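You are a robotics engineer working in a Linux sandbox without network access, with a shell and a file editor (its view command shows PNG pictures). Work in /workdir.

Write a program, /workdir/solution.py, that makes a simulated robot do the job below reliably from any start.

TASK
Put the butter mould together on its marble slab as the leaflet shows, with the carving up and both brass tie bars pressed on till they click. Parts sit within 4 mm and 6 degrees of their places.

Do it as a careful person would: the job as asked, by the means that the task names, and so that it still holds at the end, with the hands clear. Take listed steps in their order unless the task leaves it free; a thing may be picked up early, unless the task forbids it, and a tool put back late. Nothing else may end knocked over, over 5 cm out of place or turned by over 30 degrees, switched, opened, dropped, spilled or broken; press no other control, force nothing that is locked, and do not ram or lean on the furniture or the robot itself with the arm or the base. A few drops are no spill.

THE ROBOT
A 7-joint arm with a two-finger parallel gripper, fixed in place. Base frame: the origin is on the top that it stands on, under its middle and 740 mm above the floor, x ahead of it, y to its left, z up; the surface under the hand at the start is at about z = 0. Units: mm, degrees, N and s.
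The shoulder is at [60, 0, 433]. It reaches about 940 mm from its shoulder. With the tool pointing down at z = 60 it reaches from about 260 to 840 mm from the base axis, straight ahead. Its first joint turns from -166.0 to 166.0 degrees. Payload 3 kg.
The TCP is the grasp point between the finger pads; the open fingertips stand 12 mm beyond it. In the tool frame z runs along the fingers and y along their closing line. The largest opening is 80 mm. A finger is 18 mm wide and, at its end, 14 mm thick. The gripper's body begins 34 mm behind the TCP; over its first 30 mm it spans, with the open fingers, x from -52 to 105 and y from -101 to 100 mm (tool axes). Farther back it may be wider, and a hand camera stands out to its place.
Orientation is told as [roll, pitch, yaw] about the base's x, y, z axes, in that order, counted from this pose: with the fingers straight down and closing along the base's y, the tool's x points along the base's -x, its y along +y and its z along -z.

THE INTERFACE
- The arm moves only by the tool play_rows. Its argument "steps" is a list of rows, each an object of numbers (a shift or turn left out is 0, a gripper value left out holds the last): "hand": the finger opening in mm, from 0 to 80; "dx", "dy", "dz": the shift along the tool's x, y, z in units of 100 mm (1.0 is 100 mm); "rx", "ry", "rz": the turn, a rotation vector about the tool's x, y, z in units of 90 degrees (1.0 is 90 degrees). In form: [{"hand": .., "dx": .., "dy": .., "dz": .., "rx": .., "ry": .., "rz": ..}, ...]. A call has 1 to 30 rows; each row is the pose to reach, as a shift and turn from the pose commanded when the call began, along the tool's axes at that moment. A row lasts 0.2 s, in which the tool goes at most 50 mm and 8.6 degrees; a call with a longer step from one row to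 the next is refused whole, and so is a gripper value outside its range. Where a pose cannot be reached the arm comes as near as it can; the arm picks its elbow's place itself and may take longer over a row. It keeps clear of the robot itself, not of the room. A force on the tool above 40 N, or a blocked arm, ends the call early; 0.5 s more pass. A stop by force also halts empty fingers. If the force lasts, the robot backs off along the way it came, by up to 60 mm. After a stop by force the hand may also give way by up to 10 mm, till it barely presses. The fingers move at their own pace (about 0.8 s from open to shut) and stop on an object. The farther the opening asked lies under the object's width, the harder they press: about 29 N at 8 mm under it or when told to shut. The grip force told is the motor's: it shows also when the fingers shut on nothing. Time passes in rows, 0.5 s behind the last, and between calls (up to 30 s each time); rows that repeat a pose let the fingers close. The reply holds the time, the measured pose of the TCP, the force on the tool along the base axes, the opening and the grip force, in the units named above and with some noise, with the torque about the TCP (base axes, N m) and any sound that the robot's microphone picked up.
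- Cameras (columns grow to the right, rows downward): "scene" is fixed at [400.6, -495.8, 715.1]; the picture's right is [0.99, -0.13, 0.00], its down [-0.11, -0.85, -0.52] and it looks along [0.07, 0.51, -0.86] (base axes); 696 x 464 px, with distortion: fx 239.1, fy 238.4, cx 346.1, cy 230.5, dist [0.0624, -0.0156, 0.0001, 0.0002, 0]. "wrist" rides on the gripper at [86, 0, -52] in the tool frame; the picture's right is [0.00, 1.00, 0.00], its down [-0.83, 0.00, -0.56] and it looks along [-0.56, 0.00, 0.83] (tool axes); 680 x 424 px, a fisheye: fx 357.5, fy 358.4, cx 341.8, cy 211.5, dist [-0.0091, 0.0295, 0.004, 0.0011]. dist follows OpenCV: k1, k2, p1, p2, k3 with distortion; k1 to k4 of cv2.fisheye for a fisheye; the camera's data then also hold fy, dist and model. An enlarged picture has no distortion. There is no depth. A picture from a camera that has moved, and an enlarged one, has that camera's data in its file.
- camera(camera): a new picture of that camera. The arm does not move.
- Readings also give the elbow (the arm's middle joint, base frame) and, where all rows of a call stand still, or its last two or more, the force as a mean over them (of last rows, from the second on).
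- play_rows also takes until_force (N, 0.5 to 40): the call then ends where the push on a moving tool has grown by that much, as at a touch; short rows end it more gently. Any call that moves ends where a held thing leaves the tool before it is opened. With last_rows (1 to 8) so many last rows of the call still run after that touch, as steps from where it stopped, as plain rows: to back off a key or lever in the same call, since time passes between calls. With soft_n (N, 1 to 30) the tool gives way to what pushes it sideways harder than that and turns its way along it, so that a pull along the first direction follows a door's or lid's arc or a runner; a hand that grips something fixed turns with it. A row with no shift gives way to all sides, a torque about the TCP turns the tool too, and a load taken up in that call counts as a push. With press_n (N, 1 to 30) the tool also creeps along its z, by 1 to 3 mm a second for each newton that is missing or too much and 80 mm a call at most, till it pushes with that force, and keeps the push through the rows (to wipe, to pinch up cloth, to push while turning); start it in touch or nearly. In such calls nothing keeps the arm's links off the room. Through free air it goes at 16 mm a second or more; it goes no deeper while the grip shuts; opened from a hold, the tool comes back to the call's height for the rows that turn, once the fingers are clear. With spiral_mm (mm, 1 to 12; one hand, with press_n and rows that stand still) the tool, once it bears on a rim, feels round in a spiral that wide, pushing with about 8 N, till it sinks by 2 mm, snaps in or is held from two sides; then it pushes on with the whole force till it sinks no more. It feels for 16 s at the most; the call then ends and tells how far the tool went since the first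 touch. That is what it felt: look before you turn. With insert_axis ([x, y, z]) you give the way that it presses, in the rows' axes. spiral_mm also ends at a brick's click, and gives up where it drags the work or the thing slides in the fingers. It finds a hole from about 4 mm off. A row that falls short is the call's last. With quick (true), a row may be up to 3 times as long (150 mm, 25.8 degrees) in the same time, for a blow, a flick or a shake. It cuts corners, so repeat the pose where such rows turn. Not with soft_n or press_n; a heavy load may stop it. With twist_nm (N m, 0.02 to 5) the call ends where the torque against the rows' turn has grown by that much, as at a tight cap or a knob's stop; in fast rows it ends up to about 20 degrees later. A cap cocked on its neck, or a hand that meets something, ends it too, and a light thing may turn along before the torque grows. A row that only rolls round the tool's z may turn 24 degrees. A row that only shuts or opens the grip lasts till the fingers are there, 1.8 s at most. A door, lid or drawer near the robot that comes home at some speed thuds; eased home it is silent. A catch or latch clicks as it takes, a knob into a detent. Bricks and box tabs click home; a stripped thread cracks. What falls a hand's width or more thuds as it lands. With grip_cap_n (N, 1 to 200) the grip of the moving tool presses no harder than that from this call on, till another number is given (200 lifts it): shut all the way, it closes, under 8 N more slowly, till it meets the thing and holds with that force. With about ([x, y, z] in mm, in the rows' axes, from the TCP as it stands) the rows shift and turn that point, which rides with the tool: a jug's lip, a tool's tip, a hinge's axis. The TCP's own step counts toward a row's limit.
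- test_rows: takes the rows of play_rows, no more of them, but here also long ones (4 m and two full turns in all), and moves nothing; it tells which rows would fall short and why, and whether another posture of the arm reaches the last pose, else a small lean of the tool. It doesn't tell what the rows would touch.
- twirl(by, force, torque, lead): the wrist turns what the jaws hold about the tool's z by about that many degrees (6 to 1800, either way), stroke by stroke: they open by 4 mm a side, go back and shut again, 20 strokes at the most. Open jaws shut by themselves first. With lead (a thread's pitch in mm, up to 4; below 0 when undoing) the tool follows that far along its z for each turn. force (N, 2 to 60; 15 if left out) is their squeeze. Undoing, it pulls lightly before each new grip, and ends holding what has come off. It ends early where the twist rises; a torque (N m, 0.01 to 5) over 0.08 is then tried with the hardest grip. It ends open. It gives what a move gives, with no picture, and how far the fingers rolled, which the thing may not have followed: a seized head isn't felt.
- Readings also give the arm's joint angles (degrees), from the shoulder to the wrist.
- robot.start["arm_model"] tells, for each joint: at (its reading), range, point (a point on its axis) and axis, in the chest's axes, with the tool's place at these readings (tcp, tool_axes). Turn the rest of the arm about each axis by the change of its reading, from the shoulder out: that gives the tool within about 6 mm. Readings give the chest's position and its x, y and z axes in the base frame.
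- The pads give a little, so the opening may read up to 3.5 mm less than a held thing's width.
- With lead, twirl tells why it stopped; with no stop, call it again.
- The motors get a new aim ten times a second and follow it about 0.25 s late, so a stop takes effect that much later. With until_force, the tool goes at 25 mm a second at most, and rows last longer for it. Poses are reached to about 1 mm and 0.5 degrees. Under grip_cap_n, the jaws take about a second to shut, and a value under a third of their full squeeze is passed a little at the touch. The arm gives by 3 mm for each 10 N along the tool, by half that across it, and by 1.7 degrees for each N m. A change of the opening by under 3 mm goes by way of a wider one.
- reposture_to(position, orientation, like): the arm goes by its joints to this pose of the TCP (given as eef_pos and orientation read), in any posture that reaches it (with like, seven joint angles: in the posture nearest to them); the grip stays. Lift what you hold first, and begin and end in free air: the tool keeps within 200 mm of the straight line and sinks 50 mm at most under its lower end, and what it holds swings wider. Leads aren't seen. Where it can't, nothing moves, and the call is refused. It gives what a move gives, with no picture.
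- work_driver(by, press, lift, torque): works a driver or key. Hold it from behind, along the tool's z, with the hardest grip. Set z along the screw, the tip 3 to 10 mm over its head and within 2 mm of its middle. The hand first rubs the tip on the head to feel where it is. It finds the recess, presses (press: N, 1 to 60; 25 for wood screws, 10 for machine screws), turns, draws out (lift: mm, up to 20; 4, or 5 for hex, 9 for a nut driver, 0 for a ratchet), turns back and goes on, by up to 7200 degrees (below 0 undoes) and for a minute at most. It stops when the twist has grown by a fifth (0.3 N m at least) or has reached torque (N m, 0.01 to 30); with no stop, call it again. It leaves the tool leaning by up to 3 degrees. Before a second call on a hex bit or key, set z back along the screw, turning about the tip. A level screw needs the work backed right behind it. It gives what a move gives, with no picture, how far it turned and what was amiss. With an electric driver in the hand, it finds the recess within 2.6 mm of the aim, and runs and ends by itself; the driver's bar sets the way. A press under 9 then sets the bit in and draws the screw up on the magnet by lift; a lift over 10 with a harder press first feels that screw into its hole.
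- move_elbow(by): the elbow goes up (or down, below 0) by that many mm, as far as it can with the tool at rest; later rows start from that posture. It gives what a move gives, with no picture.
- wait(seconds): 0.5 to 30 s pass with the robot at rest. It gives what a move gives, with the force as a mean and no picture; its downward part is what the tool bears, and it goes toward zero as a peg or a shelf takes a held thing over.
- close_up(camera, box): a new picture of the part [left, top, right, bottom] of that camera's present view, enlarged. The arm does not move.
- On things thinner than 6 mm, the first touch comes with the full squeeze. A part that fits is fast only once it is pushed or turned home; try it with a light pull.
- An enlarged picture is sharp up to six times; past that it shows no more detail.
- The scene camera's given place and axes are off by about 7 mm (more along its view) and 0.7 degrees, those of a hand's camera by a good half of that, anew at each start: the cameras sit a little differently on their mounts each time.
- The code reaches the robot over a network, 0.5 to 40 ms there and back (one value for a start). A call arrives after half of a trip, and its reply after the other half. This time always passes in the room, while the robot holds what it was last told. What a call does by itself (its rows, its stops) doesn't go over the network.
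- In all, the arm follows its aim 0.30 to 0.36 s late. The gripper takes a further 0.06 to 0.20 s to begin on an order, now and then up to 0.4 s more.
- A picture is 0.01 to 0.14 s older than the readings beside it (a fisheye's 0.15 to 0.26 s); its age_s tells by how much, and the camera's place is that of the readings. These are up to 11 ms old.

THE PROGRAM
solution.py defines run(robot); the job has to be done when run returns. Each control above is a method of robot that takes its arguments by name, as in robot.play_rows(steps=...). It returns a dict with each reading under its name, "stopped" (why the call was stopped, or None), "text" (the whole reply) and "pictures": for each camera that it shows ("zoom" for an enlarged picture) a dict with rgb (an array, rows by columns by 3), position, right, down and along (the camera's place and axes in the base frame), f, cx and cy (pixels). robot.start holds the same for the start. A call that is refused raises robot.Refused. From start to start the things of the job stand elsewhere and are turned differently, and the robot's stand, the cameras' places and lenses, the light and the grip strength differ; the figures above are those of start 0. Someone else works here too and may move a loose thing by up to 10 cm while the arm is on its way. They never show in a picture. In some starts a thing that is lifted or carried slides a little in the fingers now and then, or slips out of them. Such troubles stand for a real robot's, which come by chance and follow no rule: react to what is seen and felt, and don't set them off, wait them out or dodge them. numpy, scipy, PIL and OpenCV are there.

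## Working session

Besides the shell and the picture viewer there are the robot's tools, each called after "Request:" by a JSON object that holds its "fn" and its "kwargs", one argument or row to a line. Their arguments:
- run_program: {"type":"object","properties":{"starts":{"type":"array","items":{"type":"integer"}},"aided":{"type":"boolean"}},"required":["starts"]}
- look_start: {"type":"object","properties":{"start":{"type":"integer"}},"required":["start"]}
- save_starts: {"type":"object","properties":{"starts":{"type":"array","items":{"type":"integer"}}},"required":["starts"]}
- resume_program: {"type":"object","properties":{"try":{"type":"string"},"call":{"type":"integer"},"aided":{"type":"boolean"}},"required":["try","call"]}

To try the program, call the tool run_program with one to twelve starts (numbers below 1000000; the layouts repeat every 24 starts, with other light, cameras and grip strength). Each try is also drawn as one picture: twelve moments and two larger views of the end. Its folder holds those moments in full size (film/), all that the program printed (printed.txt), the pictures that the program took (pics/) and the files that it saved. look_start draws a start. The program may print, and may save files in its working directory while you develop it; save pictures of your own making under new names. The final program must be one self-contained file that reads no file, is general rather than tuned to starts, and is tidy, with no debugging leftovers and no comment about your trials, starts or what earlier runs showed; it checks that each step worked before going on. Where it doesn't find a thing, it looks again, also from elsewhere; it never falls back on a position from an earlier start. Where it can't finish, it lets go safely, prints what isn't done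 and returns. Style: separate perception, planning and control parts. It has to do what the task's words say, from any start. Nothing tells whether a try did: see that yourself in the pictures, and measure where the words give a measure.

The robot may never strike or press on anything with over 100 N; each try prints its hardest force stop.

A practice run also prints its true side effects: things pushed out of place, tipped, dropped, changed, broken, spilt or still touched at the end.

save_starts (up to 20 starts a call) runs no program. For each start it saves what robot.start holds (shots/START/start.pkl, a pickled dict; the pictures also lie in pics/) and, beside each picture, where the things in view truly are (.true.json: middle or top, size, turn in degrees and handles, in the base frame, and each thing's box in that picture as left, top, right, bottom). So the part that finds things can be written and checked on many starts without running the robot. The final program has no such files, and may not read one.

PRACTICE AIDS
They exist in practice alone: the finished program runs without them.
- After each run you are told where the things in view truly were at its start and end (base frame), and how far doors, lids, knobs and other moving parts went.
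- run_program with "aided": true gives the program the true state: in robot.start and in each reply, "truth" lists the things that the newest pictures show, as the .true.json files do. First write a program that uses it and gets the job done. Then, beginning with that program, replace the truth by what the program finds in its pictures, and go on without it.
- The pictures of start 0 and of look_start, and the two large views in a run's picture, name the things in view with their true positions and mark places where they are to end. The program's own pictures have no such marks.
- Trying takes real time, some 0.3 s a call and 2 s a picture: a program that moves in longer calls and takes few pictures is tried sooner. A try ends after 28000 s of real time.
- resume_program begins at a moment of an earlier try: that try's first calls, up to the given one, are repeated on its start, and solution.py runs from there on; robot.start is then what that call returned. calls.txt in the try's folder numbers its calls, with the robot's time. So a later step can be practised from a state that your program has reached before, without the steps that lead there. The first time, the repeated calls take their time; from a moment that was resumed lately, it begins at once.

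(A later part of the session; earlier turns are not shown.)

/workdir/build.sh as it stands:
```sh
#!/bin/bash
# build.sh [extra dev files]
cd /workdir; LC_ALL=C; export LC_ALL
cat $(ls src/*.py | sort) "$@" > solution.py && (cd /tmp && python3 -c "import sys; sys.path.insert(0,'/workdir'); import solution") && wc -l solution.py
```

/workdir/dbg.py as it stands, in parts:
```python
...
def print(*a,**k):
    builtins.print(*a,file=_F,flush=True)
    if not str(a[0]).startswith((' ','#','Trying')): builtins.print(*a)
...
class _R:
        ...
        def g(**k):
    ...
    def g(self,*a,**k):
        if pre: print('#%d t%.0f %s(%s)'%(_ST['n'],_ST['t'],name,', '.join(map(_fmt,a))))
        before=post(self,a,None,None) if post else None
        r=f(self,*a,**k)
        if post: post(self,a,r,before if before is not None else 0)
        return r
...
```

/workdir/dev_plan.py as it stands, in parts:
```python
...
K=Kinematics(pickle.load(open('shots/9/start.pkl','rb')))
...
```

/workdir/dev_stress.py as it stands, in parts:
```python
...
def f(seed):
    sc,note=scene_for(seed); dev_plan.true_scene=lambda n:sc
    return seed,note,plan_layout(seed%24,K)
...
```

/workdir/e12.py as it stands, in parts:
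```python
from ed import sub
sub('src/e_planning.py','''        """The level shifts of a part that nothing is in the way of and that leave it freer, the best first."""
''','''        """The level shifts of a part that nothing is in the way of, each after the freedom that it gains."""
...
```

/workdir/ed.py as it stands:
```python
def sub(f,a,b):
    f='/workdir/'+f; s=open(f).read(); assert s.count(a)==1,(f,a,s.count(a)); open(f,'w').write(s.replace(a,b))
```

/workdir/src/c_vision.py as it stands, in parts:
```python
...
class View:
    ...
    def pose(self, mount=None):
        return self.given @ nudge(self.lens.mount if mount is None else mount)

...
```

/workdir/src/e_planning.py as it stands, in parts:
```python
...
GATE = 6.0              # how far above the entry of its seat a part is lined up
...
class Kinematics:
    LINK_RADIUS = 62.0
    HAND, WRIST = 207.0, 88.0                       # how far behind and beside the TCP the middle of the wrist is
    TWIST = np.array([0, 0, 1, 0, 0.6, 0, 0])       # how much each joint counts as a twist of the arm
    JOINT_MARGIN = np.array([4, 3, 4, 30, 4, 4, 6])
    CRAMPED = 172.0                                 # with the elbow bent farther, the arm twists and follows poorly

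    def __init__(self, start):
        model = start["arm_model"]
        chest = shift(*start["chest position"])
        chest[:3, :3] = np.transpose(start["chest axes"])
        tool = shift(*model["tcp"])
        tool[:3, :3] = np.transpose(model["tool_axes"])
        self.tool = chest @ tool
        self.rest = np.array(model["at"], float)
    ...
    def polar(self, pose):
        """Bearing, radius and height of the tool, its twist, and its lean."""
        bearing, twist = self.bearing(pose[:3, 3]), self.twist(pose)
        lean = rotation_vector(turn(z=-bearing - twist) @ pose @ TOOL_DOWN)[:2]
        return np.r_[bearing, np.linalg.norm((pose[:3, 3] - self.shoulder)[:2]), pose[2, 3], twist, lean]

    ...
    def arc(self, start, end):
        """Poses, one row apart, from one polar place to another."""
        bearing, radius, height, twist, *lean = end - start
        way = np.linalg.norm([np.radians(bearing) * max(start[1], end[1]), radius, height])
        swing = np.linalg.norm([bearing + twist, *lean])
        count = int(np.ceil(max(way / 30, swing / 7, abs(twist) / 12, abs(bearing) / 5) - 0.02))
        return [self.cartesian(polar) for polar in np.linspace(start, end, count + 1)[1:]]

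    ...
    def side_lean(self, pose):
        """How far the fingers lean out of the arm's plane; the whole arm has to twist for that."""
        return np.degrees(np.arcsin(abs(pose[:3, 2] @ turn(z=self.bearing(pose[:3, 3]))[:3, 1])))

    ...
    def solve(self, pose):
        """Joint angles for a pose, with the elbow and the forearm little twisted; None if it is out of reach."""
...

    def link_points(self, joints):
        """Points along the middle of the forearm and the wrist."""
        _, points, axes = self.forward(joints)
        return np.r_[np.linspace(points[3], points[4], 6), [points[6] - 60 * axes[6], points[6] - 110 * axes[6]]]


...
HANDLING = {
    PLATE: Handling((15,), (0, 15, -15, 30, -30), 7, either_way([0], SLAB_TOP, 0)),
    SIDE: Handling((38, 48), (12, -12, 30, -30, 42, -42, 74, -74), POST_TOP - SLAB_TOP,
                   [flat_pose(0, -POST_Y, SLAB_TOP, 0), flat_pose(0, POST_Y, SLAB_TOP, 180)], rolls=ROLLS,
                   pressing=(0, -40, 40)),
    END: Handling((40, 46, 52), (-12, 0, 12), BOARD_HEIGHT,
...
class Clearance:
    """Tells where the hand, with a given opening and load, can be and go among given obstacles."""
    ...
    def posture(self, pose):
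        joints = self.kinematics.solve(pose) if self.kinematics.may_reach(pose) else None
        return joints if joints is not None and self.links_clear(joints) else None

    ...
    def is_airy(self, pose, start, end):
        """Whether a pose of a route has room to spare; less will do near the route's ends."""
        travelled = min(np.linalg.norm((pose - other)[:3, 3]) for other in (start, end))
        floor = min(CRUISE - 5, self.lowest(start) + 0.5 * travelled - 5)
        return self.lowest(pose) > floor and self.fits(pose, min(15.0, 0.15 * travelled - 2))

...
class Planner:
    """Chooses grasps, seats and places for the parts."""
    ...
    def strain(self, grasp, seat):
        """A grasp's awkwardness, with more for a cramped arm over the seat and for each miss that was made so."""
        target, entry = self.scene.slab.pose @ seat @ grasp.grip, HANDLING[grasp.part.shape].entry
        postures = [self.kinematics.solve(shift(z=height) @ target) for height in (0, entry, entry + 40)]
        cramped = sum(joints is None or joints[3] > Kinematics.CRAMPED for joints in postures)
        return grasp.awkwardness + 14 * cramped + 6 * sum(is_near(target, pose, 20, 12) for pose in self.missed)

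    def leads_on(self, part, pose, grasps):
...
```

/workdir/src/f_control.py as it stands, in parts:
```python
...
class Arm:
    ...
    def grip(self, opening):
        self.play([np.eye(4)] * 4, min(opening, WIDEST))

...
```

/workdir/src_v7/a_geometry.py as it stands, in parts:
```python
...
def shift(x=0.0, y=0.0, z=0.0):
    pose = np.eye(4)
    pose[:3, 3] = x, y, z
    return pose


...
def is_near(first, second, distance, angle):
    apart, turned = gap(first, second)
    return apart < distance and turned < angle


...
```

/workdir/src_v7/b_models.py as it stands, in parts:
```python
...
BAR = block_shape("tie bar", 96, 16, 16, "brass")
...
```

```bash
cd /workdir && cat > t.py <<'E'
import sys; sys.argv=['x']
from dev_stress import *
import dev
r0=Clearance.route
def r(self,a,b):
    x=r0(self,a,b)
    if x is None:
        print('no route',K.polar(a),K.polar(b)); print(K.solve(a),K.solve(b))
        ends=[K.polar(a),K.polar(b)]
        for height,radius in ((0,None),(200,440),(340,340),(420,440)):
            corners=np.repeat(ends,2,axis=0)
            for c in corners[1:3]: c[1:3]=radius or c[1],max(c[2],height)
            ps=[p for leg in zip(corners,corners[1:]) for p in K.arc(*leg)]
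            print(height,radius,''.join('A' if not self.is_airy(p,a,b) else 'S' if K.solve(p) is None else 'L' if self.posture(p) is None else '.' for p in ps))
    return x
Clearance.route=r
s0=Planner.strain
def s(self,g,seat):
    v=s0(self,g,seat)
    if g.part.shape is BAR and N==9: print(g.grip[:3,3],round(g.awkwardness,1),round(v,1),[K.solve(shift(z=h)@self.scene.slab.pose@seat@g.grip) for h in (0,50)])
    return v
Planner.strain=s
for N in (1,9): print(f(N))
E
python t.py | cut -c1-220
```

```text
no route [ -3.65 432.08 118.08  31.48   0.   -20.  ] [  58.28  270.58  118.08 -113.16   -0.    -20.  ]
[-32.77  29.84  19.35 154.03 -15.11 -17.38 -29.85] [128.56  24.74 -46.42 167.99  24.21  10.47 113.  ]
0 None ..AAA............
200 440 ....AAAAA.................
340 340 ........LL.........SSSSSSSS..
420 440 .........................LLLLLLSSSSS...
(1, '', '1  43s [park butter press [ 320. -203.]][drag 90 lean 19 at [4. 7.]]carv(o0 h16 p10 r0) ok ok ok {end  seat 172.4/10}end (o-12 h52 p10 r0) ok !!route{tie  seat 172.2/27}tie (o0 h18 p20 r0) ok')
[24.    0.   16.56] 18.8 32.8 [array([  41.25,   26.59,  -13.21,  170.17,   11.82,  -18.95, -115.35]), array([ 61.57,  16.11, -54.32, 165.66, -78.66,  -4.9 , -45.74])]
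[-24.     0.    16.56] 19.0 19.0 [array([ -16.28,   23.01,   18.89,  162.49,    3.45,    2.35, -135.42]), array([  -0.44,    9.16,   10.57,  164.52,   29.22,   13.72, -152.36])]
[-24.     0.    16.56] 19.0 19.0 [array([  31.31,   26.88,  -12.64,  167.  ,   11.58,  -17.64, -124.58]), array([  49.58,   14.13,  -28.11,  170.88,   21.12,   -7.53, -132.23])]
[-24.     0.    16.56] 20.0 20.0 [array([ -13.05,   23.07,   20.  ,  166.86,   -4.18,   -2.51, -123.56]), array([   8.61,    7.41,   12.  ,  168.03,   41.71,   11.55, -154.43])]
[-24.     0.    16.56] 20.0 34.0 [array([  41.25,   26.59,  -13.21,  170.17,   11.82,  -18.95, -115.35]), array([ 61.57,  16.11, -54.32, 165.66, -78.66,  -4.9 , -45.74])]
[24.   -0.   16.56] 20.2 20.2 [array([ -16.28,   23.01,   18.89,  162.49,    3.45,    2.35, -135.42]), array([  -0.44,    9.16,   10.57,  164.52,   29.22,   13.72, -152.36])]
[24.   -0.   16.56] 20.2 20.2 [array([  31.31,   26.88,  -12.64,  167.  ,   11.58,  -17.64, -124.58]), array([  49.58,   14.13,  -28.11,  170.88,   21.12,   -7.53, -132.23])]
[ 0.    0.   18.08] 20.9 20.9 [array([ -21.8 ,   23.1 ,   27.15,  160.38,   24.03,   12.66, -153.07]), array([   2.39,    8.69,    7.52,  162.27,   38.16,   25.42, -160.57])]
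[ 0.    0.   18.08] 20.9 34.9 [array([  56.37,   32.87,  -21.82,  168.97,   21.27,  -23.35, -115.41]), None]
[ 0.    0.   18.08] 22.1 22.1 [array([ -21.8 ,   23.1 ,   27.15,  160.38,   24.03,   12.66, -153.07]), array([   2.39,    8.69,    7.52,  162.27,   38.16,   25.42, -160.57])]
[ 0.    0.   18.08] 22.1 36.1 [array([  56.37,   32.87,  -21.82,  168.97,   21.27,  -23.35, -115.41]), None]
[12.    0.   18.08] 24.9 24.9 [array([ -26.82,   24.13,   31.42,  162.1 ,   16.38,   10.43, -146.33]), array([   5.06,    8.12,    7.14,  163.31,   40.83,   24.89, -160.98])]
[12.    0.   18.08] 24.9 38.9 [array([  59.96,   32.82,  -22.73,  169.67,   20.77,  -22.78, -112.25]), None]
[-12.     0.    18.08] 25.0 25.0 [array([ -19.27,   22.74,   23.84,  158.93,   26.04,   14.45, -155.72]), array([   0.25,    9.3 ,    7.53,  161.14,   35.79,   26.05, -160.3 ])]
[-12.     0.    18.08] 25.0 39.0 [array([  52.98,   32.92,  -21.08,  168.22,   21.55,  -23.78, -118.34]), None]
[-12.     0.    18.08] 26.0 26.0 [array([ -26.82,   24.13,   31.42,  162.1 ,   16.38,   10.43, -146.33]), array([   5.06,    8.12,    7.14,  163.31,   40.83,   24.89, -160.98])]
[-12.     0.    18.08] 26.0 40.0 [array([  59.96,   32.82,  -22.73,  169.67,   20.77,  -22.78, -112.25]), None]
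[12.   -0.   18.08] 26.1 26.1 [array([ -19.27,   22.74,   23.84,  158.93,   26.04,   14.45, -155.72]), array([   0.25,    9.3 ,    7.53,  161.14,   35.79,   26.05, -160.3 ])]
[12.   -0.   18.08] 26.1 40.1 [array([  52.98,   32.92,  -21.08,  168.22,   21.55,  -23.78, -118.34]), None]
[24.    0.   18.08] 28.8 28.8 [array([ -29.81,   25.06,   33.88,  163.56,    9.57,    8.59, -140.13]), array([   7.55,    7.58,    7.01,  164.29,   43.48,   24.35, -161.31])]
[24.    0.   18.08] 28.8 28.8 [array([  62.28,   32.58,  -21.97,  170.09,   22.57,  -22.32, -111.12]), array([ 13.96,   7.79,  -2.36, 164.18, -99.56,  16.78, -23.56])]
[24.    0.   18.08] 28.8 28.8 [array([  62.28,   32.58,  -21.97,  170.09,   22.57,  -22.32, -111.12]), array([ 13.96,   7.79,  -2.36, 164.18, -99.56,  16.78, -23.56])]
[-12.   0.  15.] 4.2 18.2 [array([  14.05,   23.3 ,   -0.  ,  168.14,    0.  ,  -11.44, -119.56]), array([  14.05,    8.6 ,   -0.01,  172.26,   -0.  ,   -0.86, -119.56])]
[-12.   0.  15.] 6.8 6.8 [array([  10.14,   23.38,   -0.  ,  166.27,    0.  ,   -9.65, -123.47]), array([  10.14,    9.38,   -0.01,  170.22,   -0.  ,    0.41, -123.47])]
[12.  0. 15.] 6.8 20.8 [array([  14.05,   23.3 ,   -0.  ,  168.14,    0.  ,  -11.44, -119.56]), array([  14.05,    8.6 ,   -0.01,  172.26,   -0.  ,   -0.86, -119.56])]
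[24. -0. 15.] 8.1 8.1 [array([   8.3 ,   23.47,   -0.  ,  165.25,    0.  ,   -8.71, -125.3 ]), array([   8.3 ,    9.81,   -0.01,  169.1 ,   -0.  ,    1.08, -125.3 ])]
[-24.   0.  15.] 8.2 22.2 [array([  16.12,   23.31,   -0.  ,  168.98,    0.  ,  -12.29, -117.48]), array([  17.71,    8.32,    1.83,  173.  ,   11.45,   -1.34, -125.53])]
[ 0.    0.   16.56] 10.2 10.2 [array([ -15.44,   23.02,   19.77,  164.79,   -1.5 ,   -0.08, -128.8 ]), array([   3.5 ,    8.2 ,   11.59,  166.48,   35.  ,   12.51, -153.22])]
[ 0.    0.   16.56] 10.2 24.2 [array([  36.02,   26.73,  -12.78,  168.7 ,   11.89,  -18.46, -120.28]), array([  64.12,   14.95,  -48.47,  173.  ,  -16.4 ,   -7.87, -100.19])]
[-24.   0.  15.] 10.8 10.8 [array([   8.3 ,   23.47,   -0.  ,  165.25,    0.  ,   -8.71, -125.3 ]), array([   8.3 ,    9.81,   -0.01,  169.1 ,   -0.  ,    1.08, -125.3 ])]
[24.  0. 15.] 10.9 24.9 [array([  16.12,   23.31,   -0.  ,  168.98,    0.  ,  -12.29, -117.48]), array([  17.71,    8.32,    1.83,  173.  ,   11.45,   -1.34, -125.53])]
[ 0.    0.   16.56] 12.8 12.8 [array([ -15.44,   23.02,   19.77,  164.79,   -1.5 ,   -0.08, -128.8 ]), array([   3.5 ,    8.2 ,   11.59,  166.48,   35.  ,   12.51, -153.22])]
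[ 0.    0.   16.56] 12.8 26.8 [array([  36.02,   26.73,  -12.78,  168.7 ,   11.89,  -18.46, -120.28]), array([  64.12,   14.95,  -48.47,  173.  ,  -16.4 ,   -7.87, -100.19])]
[12.   -0.   16.56] 14.2 14.2 [array([ -16.24,   23.04,   19.42,  163.67,   -0.03,    1.13, -131.41]), array([   1.45,    8.66,   11.09,  165.55,   31.99,   13.09, -152.74])]
[12.   -0.   16.56] 14.2 14.2 [array([  33.6 ,   26.8 ,  -12.68,  167.88,   11.79,  -18.09, -122.51]), array([  52.41,   13.81,  -28.25,  171.73,   22.75,   -7.73, -131.21])]
[12.   -0.   16.56] 14.2 14.2 [array([  33.6 ,   26.8 ,  -12.68,  167.88,   11.79,  -18.09, -122.51]), array([  52.41,   13.81,  -28.25,  171.73,   22.75,   -7.73, -131.21])]
[24.    0.   16.56] 18.8 18.8 [array([ 49.48,  30.02, -19.65, 148.05,  -4.95,   1.45, -96.2 ]), array([ 45.78,  19.3 , -19.61, 150.39, -20.85,   9.12, -85.72])]
(9, '', '9  4s ok ok ok ok ok tie (o12 h16 p10 r0) tie (o24 h16 p-10 r0) ok')
```

```bash
cd /workdir && python - <<'E'
from ed import sub
P='src/e_planning.py'
sub(P,'''        """A grasp's awkwardness, with more for a cramped arm over the seat and for each miss that was made so."""
        target, entry = self.scene.slab.pose @ seat @ grasp.grip, HANDLING[grasp.part.shape].entry
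        postures = [self.kinematics.solve(shift(z=height) @ target) for height in (0, entry, entry + 40)]
        cramped = sum(joints is None or joints[3] > Kinematics.CRAMPED for joints in postures)
        return grasp.awkwardness + 14 * cramped + 6 * sum(is_near(target, pose, 20, 12) for pose in self.missed)
''','''        """A grasp's awkwardness, with more for a cramped or twisted arm over the seat, and for each miss made so."""
        target, entry = self.scene.slab.pose @ seat @ grasp.grip, HANDLING[grasp.part.shape].entry
        cramp = sum(weight * self.kinematics.is_cramped(shift(z=height) @ target)
                    for height, weight in ((0, 14), (entry + GATE, 20), (entry + 40, 6)))
        misses = sum(is_near(target, pose, 20, 12) for pose in self.missed)
        return grasp.awkwardness + cramp + 0.7 * self.kinematics.side_lean(target) + 6 * misses
''')
sub(P,'''    CRAMPED = 172.0                                 # with the elbow bent farther, the arm twists and follows poorly
''','')
sub(P,'''    def link_points(self, joints):''','''    def is_cramped(self, pose):
        """Whether the elbow is all but at its limit at this pose; the arm then twists, and follows rows poorly."""
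        joints = self.solve(pose)
        return joints is None or joints[3] > 172

    def link_points(self, joints):''')
E
export OMP_NUM_THREADS=1; python dev_stress.py "range(24)" v
```

```text
0  0  9s carv(o0 h19 p-30 r0) ok side(o74 h38 p0 r0) end (o12 h40 p-10 r0) ok {tie  seat 173.0/0}tie (o-12 h15 p0 r0) tie (o-12 h15 p0 r0) butt(o0 h62 p0 r0)
1  1  44s [park butter press [ 320. -203.]][drag 90 lean 19 at [4. 7.]]carv(o-30 h15 p0 r0) ok ok ok {end  seat 172.4/10}end (o-12 h52 p10 r0) ok !!route{tie  seat 172.2/27}tie (o0 h18 p20 r0) ok
2  2  3s ok side(o-12 h48 p0 r0) side(o30 h48 p0 r12S) ok end (o-12 h52 p0 r0) ok ok ok
3  3  2s ok ok side(o74 h48 p0 r0) ok end (o12 h52 p0 r0) tie (o-24 h15 p0 r0) tie (o24 h16 p-10 r0) ok
4  4  9s carv(o-15 h16 p10 r0) {side seat 172.7/-14}side(o12 h38 p-10 r0) ok ok ok ok tie (o0 h16 p10 r0) butt(o0 h62 p0 r0)
5  5  4s carv(o30 h16 p-10 r0) ok side(o-12 h38 p0 r8) ok ok ok tie (o24 h19 p-30 r0) ok
6  6  9s ok ok side(o30 h38 p-10 r0) end (o12 h40 p-10 r0) ok ok tie (o-24 h19 p30 r0) butt(o0 h62 p-7 r0)
7  7  3s carv(o0 h19 p-30 r0) ok side(o74 h38 p0 r0) end (o12 h46 p0 r0) ok ok ok ok
8  8  15s [drag 90 lean 0 at [ 0. -0.]]ok ok side(o30 h38 p-10 r8S) ok end (o12 h46 p0 r0) ok tie (o-24 h15 p0 r0) ok
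9  9  4s ok ok ok ok ok tie (o-12 h15 p0 r0) tie (o24 h16 p-10 r0) ok
10  10  38s [park tie bar [ 370. -113.]][drag 120 lean 19 at [-0. -6.]]carv(o0 h16 p10 r0) ok side(o30 h38 p0 r0) end (o-12 h46 p0 r0) end (o-12 h52 p0 r0) ok tie (o0 h16 p-10 r0) ok
11  11  10s [park butter press [ 455. -144.]][park carved plate [289. 237.]]ok ok side(o74 h38 p0 r24S) ok ok ok tie (o12 h19 p-30 r0) ok
12  12  10s carv(o15 h18 p-20 r0) side(o42 h48 p0 r0) side(o30 h38 p0 r8) end (o12 h40 p-10 r0) ok {tie  seat 172.9/0}tie (o-24 h15 p0 r0) tie (o0 h16 p10 r0) ok
13  13  3s ok ok side(o30 h38 p0 r0) end (o12 h46 p0 r0) ok ok tie (o24 h16 p-10 r0) ok
14  14  7s [park carved plate [377.  91.]]ok ok side(o12 h38 p0 r8) end (o12 h46 p0 r0) ok tie (o-12 h16 p10 r0) [drag 60 lean 0 at [-0. -0.]]ok butt(o0 h62 p7 r0)
15  15  3s ok ok ok end (o12 h46 p0 r0) end (o12 h40 p0 r4S) ok tie (o0 h16 p10 r0) ok
16  16  3s ok ok side(o-12 h48 p0 r0) end (o12 h46 p0 r0) ok tie (o0 h16 p-10 r0) tie (o24 h20 p-40 r0) ok
17  17  2s carv(o30 h16 p-10 r0) ok ok ok end (o12 h46 p0 r0) ok tie (o0 h16 p10 r0) ok
18  18  10s ok side(o30 h48 p0 r0) side(o74 h38 p0 r8S) ok ok ok tie (o-24 h18 p20 r0) ok
19  19  34s [park butter press [ 301. -287.]][drag 120 lean 19 at [-4. -7.]]carv(o0 h16 p-10 r0) ok side(o-12 h48 p0 r0) ok ok ok tie (o-24 h19 p30 r0) ok
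20  20  14s carv(o-30 h16 p10 r0) ok side(o74 h38 p-10 r0) end (o-12 h46 p0 r0) end (o-12 h40 p20 r0) ok tie (o-12 h18 p20 r0) butt(o0 h62 p14 r0)
21  21  9s [park carved plate [377.  91.]]ok ok side(o74 h38 p0 r8S) ok ok tie (o-24 h15 p0 r0) <any>tie (o36 h18 p-20 r0) ok
22  22  7s carv(o30 h16 p-10 r0) ok side(o-74 h38 p0 r4) ok end (o12 h52 p0 r0) ok tie (o-12 h16 p10 r0) ok
23  23  3s ok ok side(o74 h38 p0 r0) ok end (o12 h46 p0 r0) ok tie (o12 h16 p-10 r0) ok
noise bad 1 of 24 with extra moves 7 128s
```

```bash
cd /workdir && python - <<'E'
from ed import sub
P='src/e_planning.py'
sub(P,'''with more for a cramped or twisted arm over the seat, and for each miss made so."""''','''with more for a long way in with a cramped arm, and for each miss made so."""''')
sub(P,'''        cramp = sum(weight * self.kinematics.is_cramped(shift(z=height) @ target)
                    for height, weight in ((0, 14), (entry + GATE, 20), (entry + 40, 6)))
        misses = sum(is_near(target, pose, 20, 12) for pose in self.missed)
        return grasp.awkwardness + cramp + 0.7 * self.kinematics.side_lean(target) + 6 * misses
''','''        cramp = sum(weight * self.kinematics.is_cramped(shift(z=height) @ target)
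                    for height, weight in ((0, 0.25), (entry + GATE, 0.4), (entry + 40, 0.1)))
        return grasp.awkwardness + cramp * entry + 5 * sum(is_near(target, pose, 20, 12) for pose in self.missed)
''')
E
export OMP_NUM_THREADS=1; python dev_stress.py "range(24)" v | cut -c1-260
```

```text
0  0  6s carv(o0 h19 p-30 r0) ok side(o74 h38 p0 r0) end (o12 h40 p-10 r0) ok {tie  seat 173.0/34}ok tie (o-12 h15 p0 r0) butt(o0 h62 p0 r0)
1  1  38s [park butter press [ 320. -203.]][drag 90 lean 19 at [4. 7.]]carv(o0 h16 p10 r0) ok ok ok {end  seat 172.4/10}end (o-12 h52 p10 r0) ok {tie  seat 172.9/39}tie (o0 h16 p10 r0) ok
2  2  3s ok side(o-12 h48 p0 r0) side(o30 h48 p0 r12S) ok end (o-12 h52 p0 r0) ok ok ok
3  3  2s ok ok side(o74 h48 p0 r0) ok end (o12 h52 p0 r0) tie (o-24 h15 p0 r0) tie (o24 h16 p-10 r0) ok
4  4  5s carv(o-15 h16 p10 r0) {side seat 172.7/-14}side(o12 h38 p-10 r0) ok ok ok ok tie (o0 h16 p10 r0) butt(o0 h62 p10 r0)
5  5  2s carv(o0 h18 p-20 r0) ok side(o-12 h38 p0 r8) ok ok ok tie (o24 h19 p-30 r0) ok
6  6  5s ok ok side(o30 h38 p-10 r0) end (o12 h40 p-10 r0) ok ok tie (o-24 h19 p30 r0) butt(o0 h62 p10 r0)
7  7  2s carv(o0 h19 p-30 r0) ok side(o12 h38 p-20 r0) end (o12 h46 p0 r0) ok ok ok ok
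8  8  12s [drag 90 lean 0 at [ 0. -0.]]ok ok side(o30 h38 p-10 r8S) ok end (o12 h46 p0 r0) ok tie (o-24 h15 p0 r0) ok
9  9  3s ok ok ok ok ok tie (o-12 h15 p0 r0) tie (o24 h16 p-10 r0) ok
10  10  36s [park tie bar [ 370. -113.]][drag 120 lean 19 at [-0. -6.]]carv(o0 h16 p10 r0) ok side(o30 h38 p0 r0) end (o-12 h46 p0 r0) end (o-12 h52 p0 r0) ok tie (o0 h16 p-10 r0) ok
11  11  8s [park butter press [ 455. -144.]][park carved plate [289. 237.]]ok ok side(o74 h38 p0 r24S) ok ok ok tie (o12 h19 p-30 r0) ok
12  12  8s carv(o15 h18 p-20 r0) side(o12 h48 p-10 r0) side(o30 h38 p0 r8) end (o12 h40 p-10 r0) ok {tie  seat 173.0/44}ok tie (o0 h16 p10 r0) ok
13  13  2s ok ok side(o30 h38 p0 r0) end (o12 h46 p0 r0) ok ok tie (o24 h16 p-10 r0) ok
14  14  6s [park carved plate [377.  91.]]ok ok side(o12 h38 p0 r8) end (o12 h46 p0 r0) ok tie (o-12 h16 p10 r0) [drag 60 lean 0 at [-0. -0.]]ok butt(o0 h62 p7 r0)
15  15  2s ok ok ok end (o12 h46 p0 r0) end (o12 h40 p-10 r0) ok tie (o0 h16 p10 r0) ok
16  16  2s ok ok side(o-12 h48 p0 r0) end (o12 h46 p0 r0) ok tie (o0 h16 p-10 r0) tie (o24 h20 p-40 r0) ok
17  17  2s carv(o30 h16 p-10 r0) ok ok ok end (o12 h46 p0 r0) ok tie (o0 h16 p10 r0) ok
18  18  3s ok side(o30 h48 p0 r0) side(o74 h38 p-20 r0) ok ok ok tie (o-24 h18 p20 r0) ok
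19  19  34s [park butter press [ 301. -287.]][drag 120 lean 19 at [-4. -7.]]carv(o0 h16 p-10 r0) ok side(o-12 h48 p0 r0) ok ok ok tie (o-24 h19 p30 r0) ok
20  20  9s carv(o-30 h16 p10 r0) ok side(o30 h38 p-20 r0) end (o-12 h46 p0 r0) end (o-12 h40 p20 r0) ok {tie  seat 173.0/-48}tie (o-12 h16 p10 r0) butt(o0 h62 p14 r0)
21  21  5s [park carved plate [377.  91.]]ok ok side(o74 h38 p-20 r0) ok ok tie (o-24 h15 p0 r0) <any>tie (o36 h18 p-20 r0) ok
22  22  3s carv(o30 h16 p-10 r0) ok side(o-74 h38 p10 r0) ok end (o12 h52 p0 r0) ok tie (o-12 h16 p10 r0) ok
23  23  2s ok ok side(o74 h38 p0 r0) ok end (o12 h46 p0 r0) ok tie (o12 h16 p-10 r0) ok
noise bad 0 of 24 with extra moves 7 107s
```

```bash
cd /workdir && ./build.sh dbg.py
```

```text
2862 solution.py
```

Request:
{"fn": "run_program", "kwargs": {
  "starts": [284,288,289,292,294,300,308,312,313,318,324,332]
}}

```text
start 284: the program ran to its end; ended at 1447 s after 862 calls; force stops 0; side effects: none; picture: runs/052_start284/film.png
truly, at the start (base frame, mm): marble slab middle [310.0, 43.0, 43.0], turned 135.0 degrees; carved plate middle [206.0, -138.0, 8.0], turned -97.0 degrees; grooved side board middle [448.0, 297.0, 32.0], turned 171.0 degrees; dark end board middle [432.0, 198.0, 32.0], turned -99.0 degrees; grooved side board middle [740.0, 228.0, 26.0], turned -6.0 degrees; dark end board middle [425.0, 155.0, 32.0], turned -99.0 degrees; butter press middle [83.0, -416.0, 37.0], turned -108.0 degrees; brass tie bar middle [241.0, -339.0, 8.0], turned -113.0 degrees; brass tie bar middle [100.0, -218.0, 8.0], turned -152.0 degrees; butter mould leaflet middle [502.0, -219.0, 133.0], turned -125.0 degrees; board stand middle [437.0, 226.0, 9.0], turned -99.0 degrees
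truly, at the end (base frame, mm): marble slab middle [341.0, 20.0, 43.0], turned 139.0 degrees; carved plate middle [341.0, 21.0, 32.0], turned -41.0 degrees; grooved side board middle [315.0, -9.0, 50.0], turned -41.0 degrees; dark end board middle [312.0, 212.0, 26.0], turned -59.0 degrees; grooved side board middle [367.0, 49.0, 50.0], turned 139.0 degrees; dark end board middle [386.0, -19.0, 50.0], turned -42.0 degrees; butter press middle [83.0, -416.0, 37.0], turned -108.0 degrees; brass tie bar middle [241.0, -339.0, 8.0], turned -113.0 degrees; brass tie bar middle [100.0, -218.0, 8.0], turned -152.0 degrees; butter mould leaflet middle [502.0, -219.0, 133.0], turned -125.0 degrees; board stand middle [437.0, 228.0, 9.0], turned -99.0 degrees
Not done: 1 end board not in place; 2 tie bar not in place; 1 butter press not in place; the last check
END calls 862 t 1446.9 cpu 84

start 288: the program ran to its end; ended at 654 s after 407 calls; force stops 0; side effects: none; picture: runs/052_start288/film.png
truly, at the start (base frame, mm): marble slab middle [324.0, 112.0, 43.0], turned 135.0 degrees; carved plate middle [229.0, -33.0, 8.0], turned -141.0 degrees; grooved side board middle [574.0, 355.0, 32.0], turned 138.0 degrees; dark end board middle [507.0, 280.0, 32.0], turned -132.0 degrees; grooved side board middle [539.0, 316.0, 32.0], turned 138.0 degrees; dark end board middle [478.0, 247.0, 32.0], turned -132.0 degrees; butter press middle [386.0, -247.0, 37.0], turned 66.0 degrees; brass tie bar middle [180.0, -217.0, 8.0], turned -162.0 degrees; brass tie bar middle [108.0, -327.0, 8.0], turned 56.0 degrees; butter mould leaflet middle [627.0, -67.0, 133.0], turned -127.0 degrees
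truly, at the end (base frame, mm): marble slab middle [323.0, 112.0, 43.0], turned 135.0 degrees; carved plate middle [323.0, 112.0, 32.0], turned -45.0 degrees; grooved side board middle [350.0, 140.0, 50.0], turned 136.0 degrees; dark end board middle [280.0, 153.0, 50.0], turned 135.0 degrees; grooved side board middle [295.0, 84.0, 50.0], turned -45.0 degrees; dark end board middle [365.0, 69.0, 50.0], turned 136.0 degrees; butter press middle [323.0, 111.0, 77.0], turned 136.0 degrees; brass tie bar middle [377.0, 59.0, 84.0], turned 136.0 degrees; brass tie bar middle [270.0, 164.0, 84.0], turned 136.0 degrees; board stand middle [525.0, 299.0, 9.0], turned -132.0 degrees; butter mould leaflet middle [627.0, -67.0, 133.0], turned -127.0 degrees
The butter mould is put together.
END calls 407 t 653.5 cpu 41

start 289: the program ran to its end; ended at 1202 s after 697 calls; force stops 0; side effects: none; picture: runs/052_start289/film.png
truly, at the start (base frame, mm): marble slab middle [250.0, 252.0, 43.0], turned -145.0 degrees; carved plate middle [216.0, 39.0, 8.0], turned -68.0 degrees; grooved side board middle [223.0, 685.0, 26.0], turned 0.0 degrees; dark end board middle [266.0, 463.0, 32.0], turned -87.0 degrees; grooved side board middle [465.0, 646.0, 26.0], turned 64.0 degrees; dark end board middle [268.0, 419.0, 32.0], turned -87.0 degrees; butter press middle [321.0, 38.0, 37.0], turned -100.0 degrees; brass tie bar middle [491.0, -26.0, 8.0], turned -62.0 degrees; brass tie bar middle [368.0, -87.0, 8.0], turned -145.0 degrees; butter mould leaflet middle [537.0, 278.0, 133.0], turned -99.0 degrees; board stand middle [265.0, 491.0, 9.0], turned -87.0 degrees
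truly, at the end (base frame, mm): marble slab middle [250.0, 252.0, 43.0], turned -145.0 degrees; carved plate middle [250.0, 252.0, 32.0], turned 36.0 degrees; grooved side board middle [273.0, 220.0, 50.0], turned 36.0 degrees; dark end board middle [299.0, 286.0, 50.0], turned -144.0 degrees; grooved side board middle [227.0, 284.0, 50.0], turned -145.0 degrees; dark end board middle [201.0, 216.0, 50.0], turned -145.0 degrees; butter press middle [251.0, 252.0, 77.0], turned -144.0 degrees; brass tie bar middle [189.0, 208.0, 84.0], turned 36.0 degrees; brass tie bar middle [311.0, 296.0, 84.0], turned 36.0 degrees; butter mould leaflet middle [537.0, 278.0, 133.0], turned -99.0 degrees; board stand middle [265.0, 491.0, 9.0], turned -87.0 degrees
The butter mould is put together.
END calls 697 t 1202.1 cpu 129

start 292: the program ran to its end; ended at 598 s after 390 calls; force stops 0; side effects: none; picture: runs/052_start292/film.png
truly, at the start (base frame, mm): marble slab middle [347.0, 88.0, 43.0], turned -67.0 degrees; carved plate middle [245.0, -92.0, 8.0], turned -42.0 degrees; grooved side board middle [594.0, 296.0, 32.0], turned 170.0 degrees; dark end board middle [577.0, 198.0, 32.0], turned -100.0 degrees; grooved side board middle [585.0, 245.0, 32.0], turned 170.0 degrees; dark end board middle [569.0, 154.0, 32.0], turned -100.0 degrees; butter press middle [216.0, -226.0, 37.0], turned 176.0 degrees; brass tie bar middle [306.0, -394.0, 8.0], turned -139.0 degrees; brass tie bar middle [19.0, -229.0, 8.0], turned -131.0 degrees; butter mould leaflet middle [616.0, -110.0, 133.0], turned -141.0 degrees
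truly, at the end (base frame, mm): marble slab middle [346.0, 88.0, 43.0], turned -67.0 degrees; carved plate middle [346.0, 88.0, 32.0], turned 113.0 degrees; grooved side board middle [381.0, 102.0, 50.0], turned 113.0 degrees; dark end board middle [368.0, 32.0, 50.0], turned -67.0 degrees; grooved side board middle [309.0, 72.0, 50.0], turned -67.0 degrees; dark end board middle [321.0, 142.0, 50.0], turned -67.0 degrees; butter press middle [345.0, 87.0, 77.0], turned -67.0 degrees; brass tie bar middle [316.0, 156.0, 84.0], turned -67.0 degrees; brass tie bar middle [375.0, 19.0, 84.0], turned -67.0 degrees; board stand middle [582.0, 224.0, 9.0], turned -100.0 degrees; butter mould leaflet middle [616.0, -110.0, 133.0], turned -141.0 degrees
The butter mould is put together.
END calls 390 t 597.9 cpu 34

start 294: the program ran to its end; ended at 675 s after 413 calls; force stops 0; side effects: none; picture: runs/052_start294/film.png
truly, at the start (base frame, mm): marble slab middle [347.0, -46.0, 43.0], turned -51.0 degrees; carved plate middle [371.0, -286.0, 8.0], turned -179.0 degrees; grooved side board middle [834.0, -289.0, 26.0], turned 145.0 degrees; dark end board middle [587.0, -270.0, 32.0], turned 158.0 degrees; grooved side board middle [790.0, -123.0, 26.0], turned -17.0 degrees; dark end board middle [547.0, -254.0, 32.0], turned 158.0 degrees; butter press middle [181.0, -265.0, 37.0], turned 148.0 degrees; brass tie bar middle [32.0, -175.0, 8.0], turned 164.0 degrees; brass tie bar middle [58.0, -345.0, 8.0], turned -133.0 degrees; board stand middle [613.0, -281.0, 9.0], turned 158.0 degrees
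truly, at the end (base frame, mm): marble slab middle [347.0, -46.0, 43.0], turned -51.0 degrees; grooved side board middle [317.0, -71.0, 50.0], turned -51.0 degrees; dark end board middle [385.0, -94.0, 50.0], turned 128.0 degrees; grooved side board middle [378.0, -22.0, 50.0], turned 129.0 degrees; dark end board middle [309.0, 0.0, 50.0], turned 129.0 degrees; butter press middle [346.0, -46.0, 77.0], turned 129.0 degrees; brass tie bar middle [300.0, 12.0, 84.0], turned -51.0 degrees; brass tie bar middle [394.0, -104.0, 84.0], turned -51.0 degrees; board stand middle [615.0, -282.0, 9.0], turned 157.0 degrees
The butter mould is put together.
END calls 413 t 674.9 cpu 34

start 300: the program ran to its end; ended at 580 s after 363 calls; force stops 0; side effects: none; picture: runs/052_start300/film.png
truly, at the start (base frame, mm): marble slab middle [349.0, 98.0, 43.0], turned 152.0 degrees; carved plate middle [247.0, -73.0, 8.0], turned -116.0 degrees; grooved side board middle [815.0, 296.0, 26.0], turned 126.0 degrees; dark end board middle [596.0, 188.0, 32.0], turned -127.0 degrees; grooved side board middle [625.0, 226.0, 32.0], turned 143.0 degrees; dark end board middle [570.0, 152.0, 32.0], turned -127.0 degrees; butter press middle [335.0, -149.0, 37.0], turned -134.0 degrees; brass tie bar middle [308.0, -265.0, 8.0], turned 47.0 degrees; brass tie bar middle [179.0, -201.0, 8.0], turned -131.0 degrees; board stand middle [613.0, 210.0, 9.0], turned -127.0 degrees
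truly, at the end (base frame, mm): marble slab middle [348.0, 98.0, 43.0], turned 152.0 degrees; carved plate middle [348.0, 98.0, 32.0], turned 152.0 degrees; grooved side board middle [367.0, 133.0, 50.0], turned 152.0 degrees; dark end board middle [295.0, 125.0, 50.0], turned 152.0 degrees; grooved side board middle [330.0, 63.0, 50.0], turned -28.0 degrees; dark end board middle [401.0, 68.0, 50.0], turned 152.0 degrees; butter press middle [349.0, 95.0, 77.0], turned -28.0 degrees; brass tie bar middle [282.0, 133.0, 84.0], turned 152.0 degrees; brass tie bar middle [414.0, 62.0, 84.0], turned -28.0 degrees; board stand middle [614.0, 210.0, 9.0], turned -127.0 degrees; butter mould leaflet middle [687.0, -105.0, 133.0], turned -124.0 degrees
The butter mould is put together.
END calls 363 t 579.5 cpu 36

start 308: the program ran to its end; ended at 754 s after 464 calls; force stops 0; side effects: none; picture: runs/052_start308/film.png
truly, at the start (base frame, mm): marble slab middle [310.0, 43.0, 43.0], turned 135.0 degrees; carved plate middle [206.0, -138.0, 8.0], turned -97.0 degrees; grooved side board middle [448.0, 297.0, 32.0], turned 171.0 degrees; dark end board middle [432.0, 198.0, 32.0], turned -99.0 degrees; grooved side board middle [740.0, 228.0, 26.0], turned -6.0 degrees; dark end board middle [425.0, 155.0, 32.0], turned -99.0 degrees; butter press middle [83.0, -416.0, 37.0], turned -108.0 degrees; brass tie bar middle [241.0, -339.0, 8.0], turned -113.0 degrees; brass tie bar middle [100.0, -218.0, 8.0], turned -152.0 degrees; butter mould leaflet middle [502.0, -219.0, 133.0], turned -125.0 degrees
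truly, at the end (base frame, mm): marble slab middle [310.0, 42.0, 43.0], turned 134.0 degrees; carved plate middle [310.0, 43.0, 32.0], turned -45.0 degrees; grooved side board middle [282.0, 14.0, 50.0], turned -46.0 degrees; dark end board middle [268.0, 85.0, 50.0], turned -46.0 degrees; grooved side board middle [338.0, 69.0, 50.0], turned 134.0 degrees; dark end board middle [351.0, -1.0, 50.0], turned -46.0 degrees; butter press middle [309.0, 41.0, 77.0], turned -46.0 degrees; brass tie bar middle [362.0, -11.0, 84.0], turned -46.0 degrees; brass tie bar middle [257.0, 96.0, 84.0], turned -46.0 degrees; board stand middle [436.0, 225.0, 9.0], turned -99.0 degrees; butter mould leaflet middle [502.0, -219.0, 133.0], turned -125.0 degrees
The butter mould is put together.
END calls 464 t 753.6 cpu 37

start 312: the program ran to its end; ended at 620 s after 408 calls; force stops 0; side effects: none; picture: runs/052_start312/film.png
truly, at the start (base frame, mm): marble slab middle [324.0, 112.0, 43.0], turned 135.0 degrees; carved plate middle [229.0, -33.0, 8.0], turned -141.0 degrees; grooved side board middle [574.0, 355.0, 32.0], turned 138.0 degrees; dark end board middle [507.0, 280.0, 32.0], turned -132.0 degrees; grooved side board middle [539.0, 316.0, 32.0], turned 138.0 degrees; dark end board middle [478.0, 247.0, 32.0], turned -132.0 degrees; butter press middle [386.0, -247.0, 37.0], turned 66.0 degrees; brass tie bar middle [180.0, -217.0, 8.0], turned -162.0 degrees; brass tie bar middle [108.0, -327.0, 8.0], turned 56.0 degrees; board stand middle [526.0, 301.0, 9.0], turned -132.0 degrees
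truly, at the end (base frame, mm): marble slab middle [323.0, 111.0, 43.0], turned 135.0 degrees; carved plate middle [323.0, 111.0, 32.0], turned -45.0 degrees; grooved side board middle [351.0, 139.0, 50.0], turned 135.0 degrees; dark end board middle [280.0, 153.0, 50.0], turned 135.0 degrees; grooved side board middle [295.0, 83.0, 50.0], turned -45.0 degrees; dark end board middle [365.0, 68.0, 50.0], turned 135.0 degrees; butter press middle [322.0, 111.0, 77.0], turned 135.0 degrees; brass tie bar middle [376.0, 59.0, 84.0], turned 135.0 degrees; brass tie bar middle [269.0, 164.0, 84.0], turned 135.0 degrees; board stand middle [528.0, 303.0, 9.0], turned -133.0 degrees; butter mould leaflet middle [627.0, -67.0, 133.0], turned -127.0 degrees
The butter mould is put together.
END calls 408 t 620.1 cpu 35

start 313: the program ran to its end; ended at 948 s after 527 calls; force stops 0; side effects: none; picture: runs/052_start313/film.png
truly, at the start (base frame, mm): marble slab middle [249.0, 252.0, 43.0], turned -145.0 degrees; carved plate middle [216.0, 39.0, 8.0], turned -68.0 degrees; grooved side board middle [223.0, 685.0, 26.0], turned 0.0 degrees; dark end board middle [266.0, 463.0, 32.0], turned -87.0 degrees; grooved side board middle [464.0, 646.0, 26.0], turned 64.0 degrees; dark end board middle [268.0, 419.0, 32.0], turned -87.0 degrees; butter press middle [321.0, 38.0, 37.0], turned -100.0 degrees; brass tie bar middle [491.0, -26.0, 8.0], turned -62.0 degrees; brass tie bar middle [368.0, -87.0, 8.0], turned -145.0 degrees; butter mould leaflet middle [537.0, 278.0, 133.0], turned -99.0 degrees; board stand middle [265.0, 491.0, 9.0], turned -87.0 degrees
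truly, at the end (base frame, mm): marble slab middle [249.0, 252.0, 43.0], turned -145.0 degrees; carved plate middle [250.0, 253.0, 32.0], turned 35.0 degrees; grooved side board middle [272.0, 220.0, 50.0], turned 35.0 degrees; dark end board middle [299.0, 286.0, 50.0], turned -145.0 degrees; grooved side board middle [227.0, 284.0, 50.0], turned -145.0 degrees; dark end board middle [201.0, 217.0, 50.0], turned -146.0 degrees; butter press middle [251.0, 252.0, 77.0], turned 35.0 degrees; brass tie bar middle [188.0, 209.0, 84.0], turned -145.0 degrees; brass tie bar middle [311.0, 295.0, 84.0], turned 35.0 degrees; butter mould leaflet middle [537.0, 278.0, 133.0], turned -99.0 degrees; board stand middle [265.0, 492.0, 9.0], turned -87.0 degrees
The butter mould is put together.
END calls 527 t 948.3 cpu 110

start 318: the program ran to its end; ended at 608 s after 381 calls; force stops 0; side effects: none; picture: runs/052_start318/film.png
truly, at the start (base frame, mm): marble slab middle [347.0, -46.0, 43.0], turned -51.0 degrees; carved plate middle [371.0, -286.0, 8.0], turned -179.0 degrees; grooved side board middle [834.0, -289.0, 26.0], turned 145.0 degrees; dark end board middle [587.0, -270.0, 32.0], turned 158.0 degrees; grooved side board middle [790.0, -123.0, 26.0], turned -17.0 degrees; dark end board middle [547.0, -254.0, 32.0], turned 158.0 degrees; butter press middle [181.0, -265.0, 37.0], turned 148.0 degrees; brass tie bar middle [32.0, -175.0, 8.0], turned 164.0 degrees; brass tie bar middle [58.0, -345.0, 8.0], turned -133.0 degrees; butter mould leaflet middle [366.0, -504.0, 133.0], turned 174.0 degrees
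truly, at the end (base frame, mm): marble slab middle [347.0, -46.0, 43.0], turned -51.0 degrees; grooved side board middle [317.0, -71.0, 50.0], turned -51.0 degrees; dark end board middle [309.0, 0.0, 50.0], turned 129.0 degrees; grooved side board middle [378.0, -22.0, 50.0], turned 129.0 degrees; dark end board middle [384.0, -94.0, 50.0], turned 128.0 degrees; butter press middle [347.0, -47.0, 77.0], turned 129.0 degrees; brass tie bar middle [300.0, 12.0, 84.0], turned -51.0 degrees; brass tie bar middle [394.0, -104.0, 84.0], turned -51.0 degrees; board stand middle [614.0, -281.0, 9.0], turned 158.0 degrees
The butter mould is put together.
END calls 381 t 607.8 cpu 34

start 324: the program ran to its end; ended at 733 s after 457 calls; force stops 2, the hardest at 40 N; side effects: none; picture: runs/052_start324/film.png
truly, at the start (base frame, mm): marble slab middle [349.0, 98.0, 43.0], turned 152.0 degrees; carved plate middle [247.0, -73.0, 8.0], turned -116.0 degrees; grooved side board middle [815.0, 296.0, 26.0], turned 126.0 degrees; dark end board middle [596.0, 188.0, 32.0], turned -127.0 degrees; grooved side board middle [625.0, 226.0, 32.0], turned 143.0 degrees; dark end board middle [570.0, 152.0, 32.0], turned -127.0 degrees; butter press middle [335.0, -149.0, 37.0], turned -134.0 degrees; brass tie bar middle [308.0, -265.0, 8.0], turned 47.0 degrees; brass tie bar middle [179.0, -201.0, 8.0], turned -131.0 degrees; butter mould leaflet middle [687.0, -105.0, 133.0], turned -124.0 degrees; board stand middle [613.0, 210.0, 9.0], turned -127.0 degrees
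truly, at the end (base frame, mm): marble slab middle [348.0, 98.0, 43.0], turned 152.0 degrees; carved plate middle [348.0, 98.0, 32.0], turned 152.0 degrees; grooved side board middle [366.0, 133.0, 50.0], turned 152.0 degrees; dark end board middle [295.0, 125.0, 50.0], turned 152.0 degrees; grooved side board middle [329.0, 63.0, 50.0], turned -28.0 degrees; dark end board middle [401.0, 69.0, 50.0], turned 152.0 degrees; butter press middle [349.0, 97.0, 77.0], turned -29.0 degrees; brass tie bar middle [282.0, 134.0, 84.0], turned 152.0 degrees; brass tie bar middle [414.0, 63.0, 84.0], turned -28.0 degrees; board stand middle [614.0, 211.0, 9.0], turned -127.0 degrees; butter mould leaflet middle [687.0, -105.0, 133.0], turned -124.0 degrees
The butter mould is put together.
END calls 457 t 733.2 cpu 47

start 332: the program ran to its end; ended at 680 s after 430 calls; force stops 0; side effects: none; picture: runs/052_start332/film.png
truly, at the start (base frame, mm): marble slab middle [310.0, 43.0, 43.0], turned 135.0 degrees; carved plate middle [206.0, -138.0, 8.0], turned -97.0 degrees; grooved side board middle [448.0, 297.0, 32.0], turned 171.0 degrees; dark end board middle [432.0, 198.0, 32.0], turned -99.0 degrees; grooved side board middle [740.0, 228.0, 26.0], turned -6.0 degrees; dark end board middle [425.0, 155.0, 32.0], turned -99.0 degrees; butter press middle [83.0, -416.0, 37.0], turned -108.0 degrees; brass tie bar middle [241.0, -339.0, 8.0], turned -113.0 degrees; brass tie bar middle [100.0, -218.0, 8.0], turned -152.0 degrees; board stand middle [437.0, 226.0, 9.0], turned -99.0 degrees
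truly, at the end (base frame, mm): marble slab middle [310.0, 42.0, 43.0], turned 135.0 degrees; carved plate middle [310.0, 42.0, 32.0], turned -45.0 degrees; grooved side board middle [282.0, 14.0, 50.0], turned -45.0 degrees; dark end board middle [268.0, 85.0, 50.0], turned -45.0 degrees; grooved side board middle [338.0, 70.0, 50.0], turned 135.0 degrees; dark end board middle [351.0, -1.0, 50.0], turned -45.0 degrees; butter press middle [309.0, 42.0, 77.0], turned -45.0 degrees; brass tie bar middle [362.0, -11.0, 84.0], turned -45.0 degrees; brass tie bar middle [257.0, 96.0, 84.0], turned -45.0 degrees; board stand middle [437.0, 226.0, 9.0], turned -99.0 degrees; butter mould leaflet middle [502.0, -219.0, 133.0], turned -125.0 degrees
The butter mould is put together.
END calls 430 t 680.5 cpu 38
```

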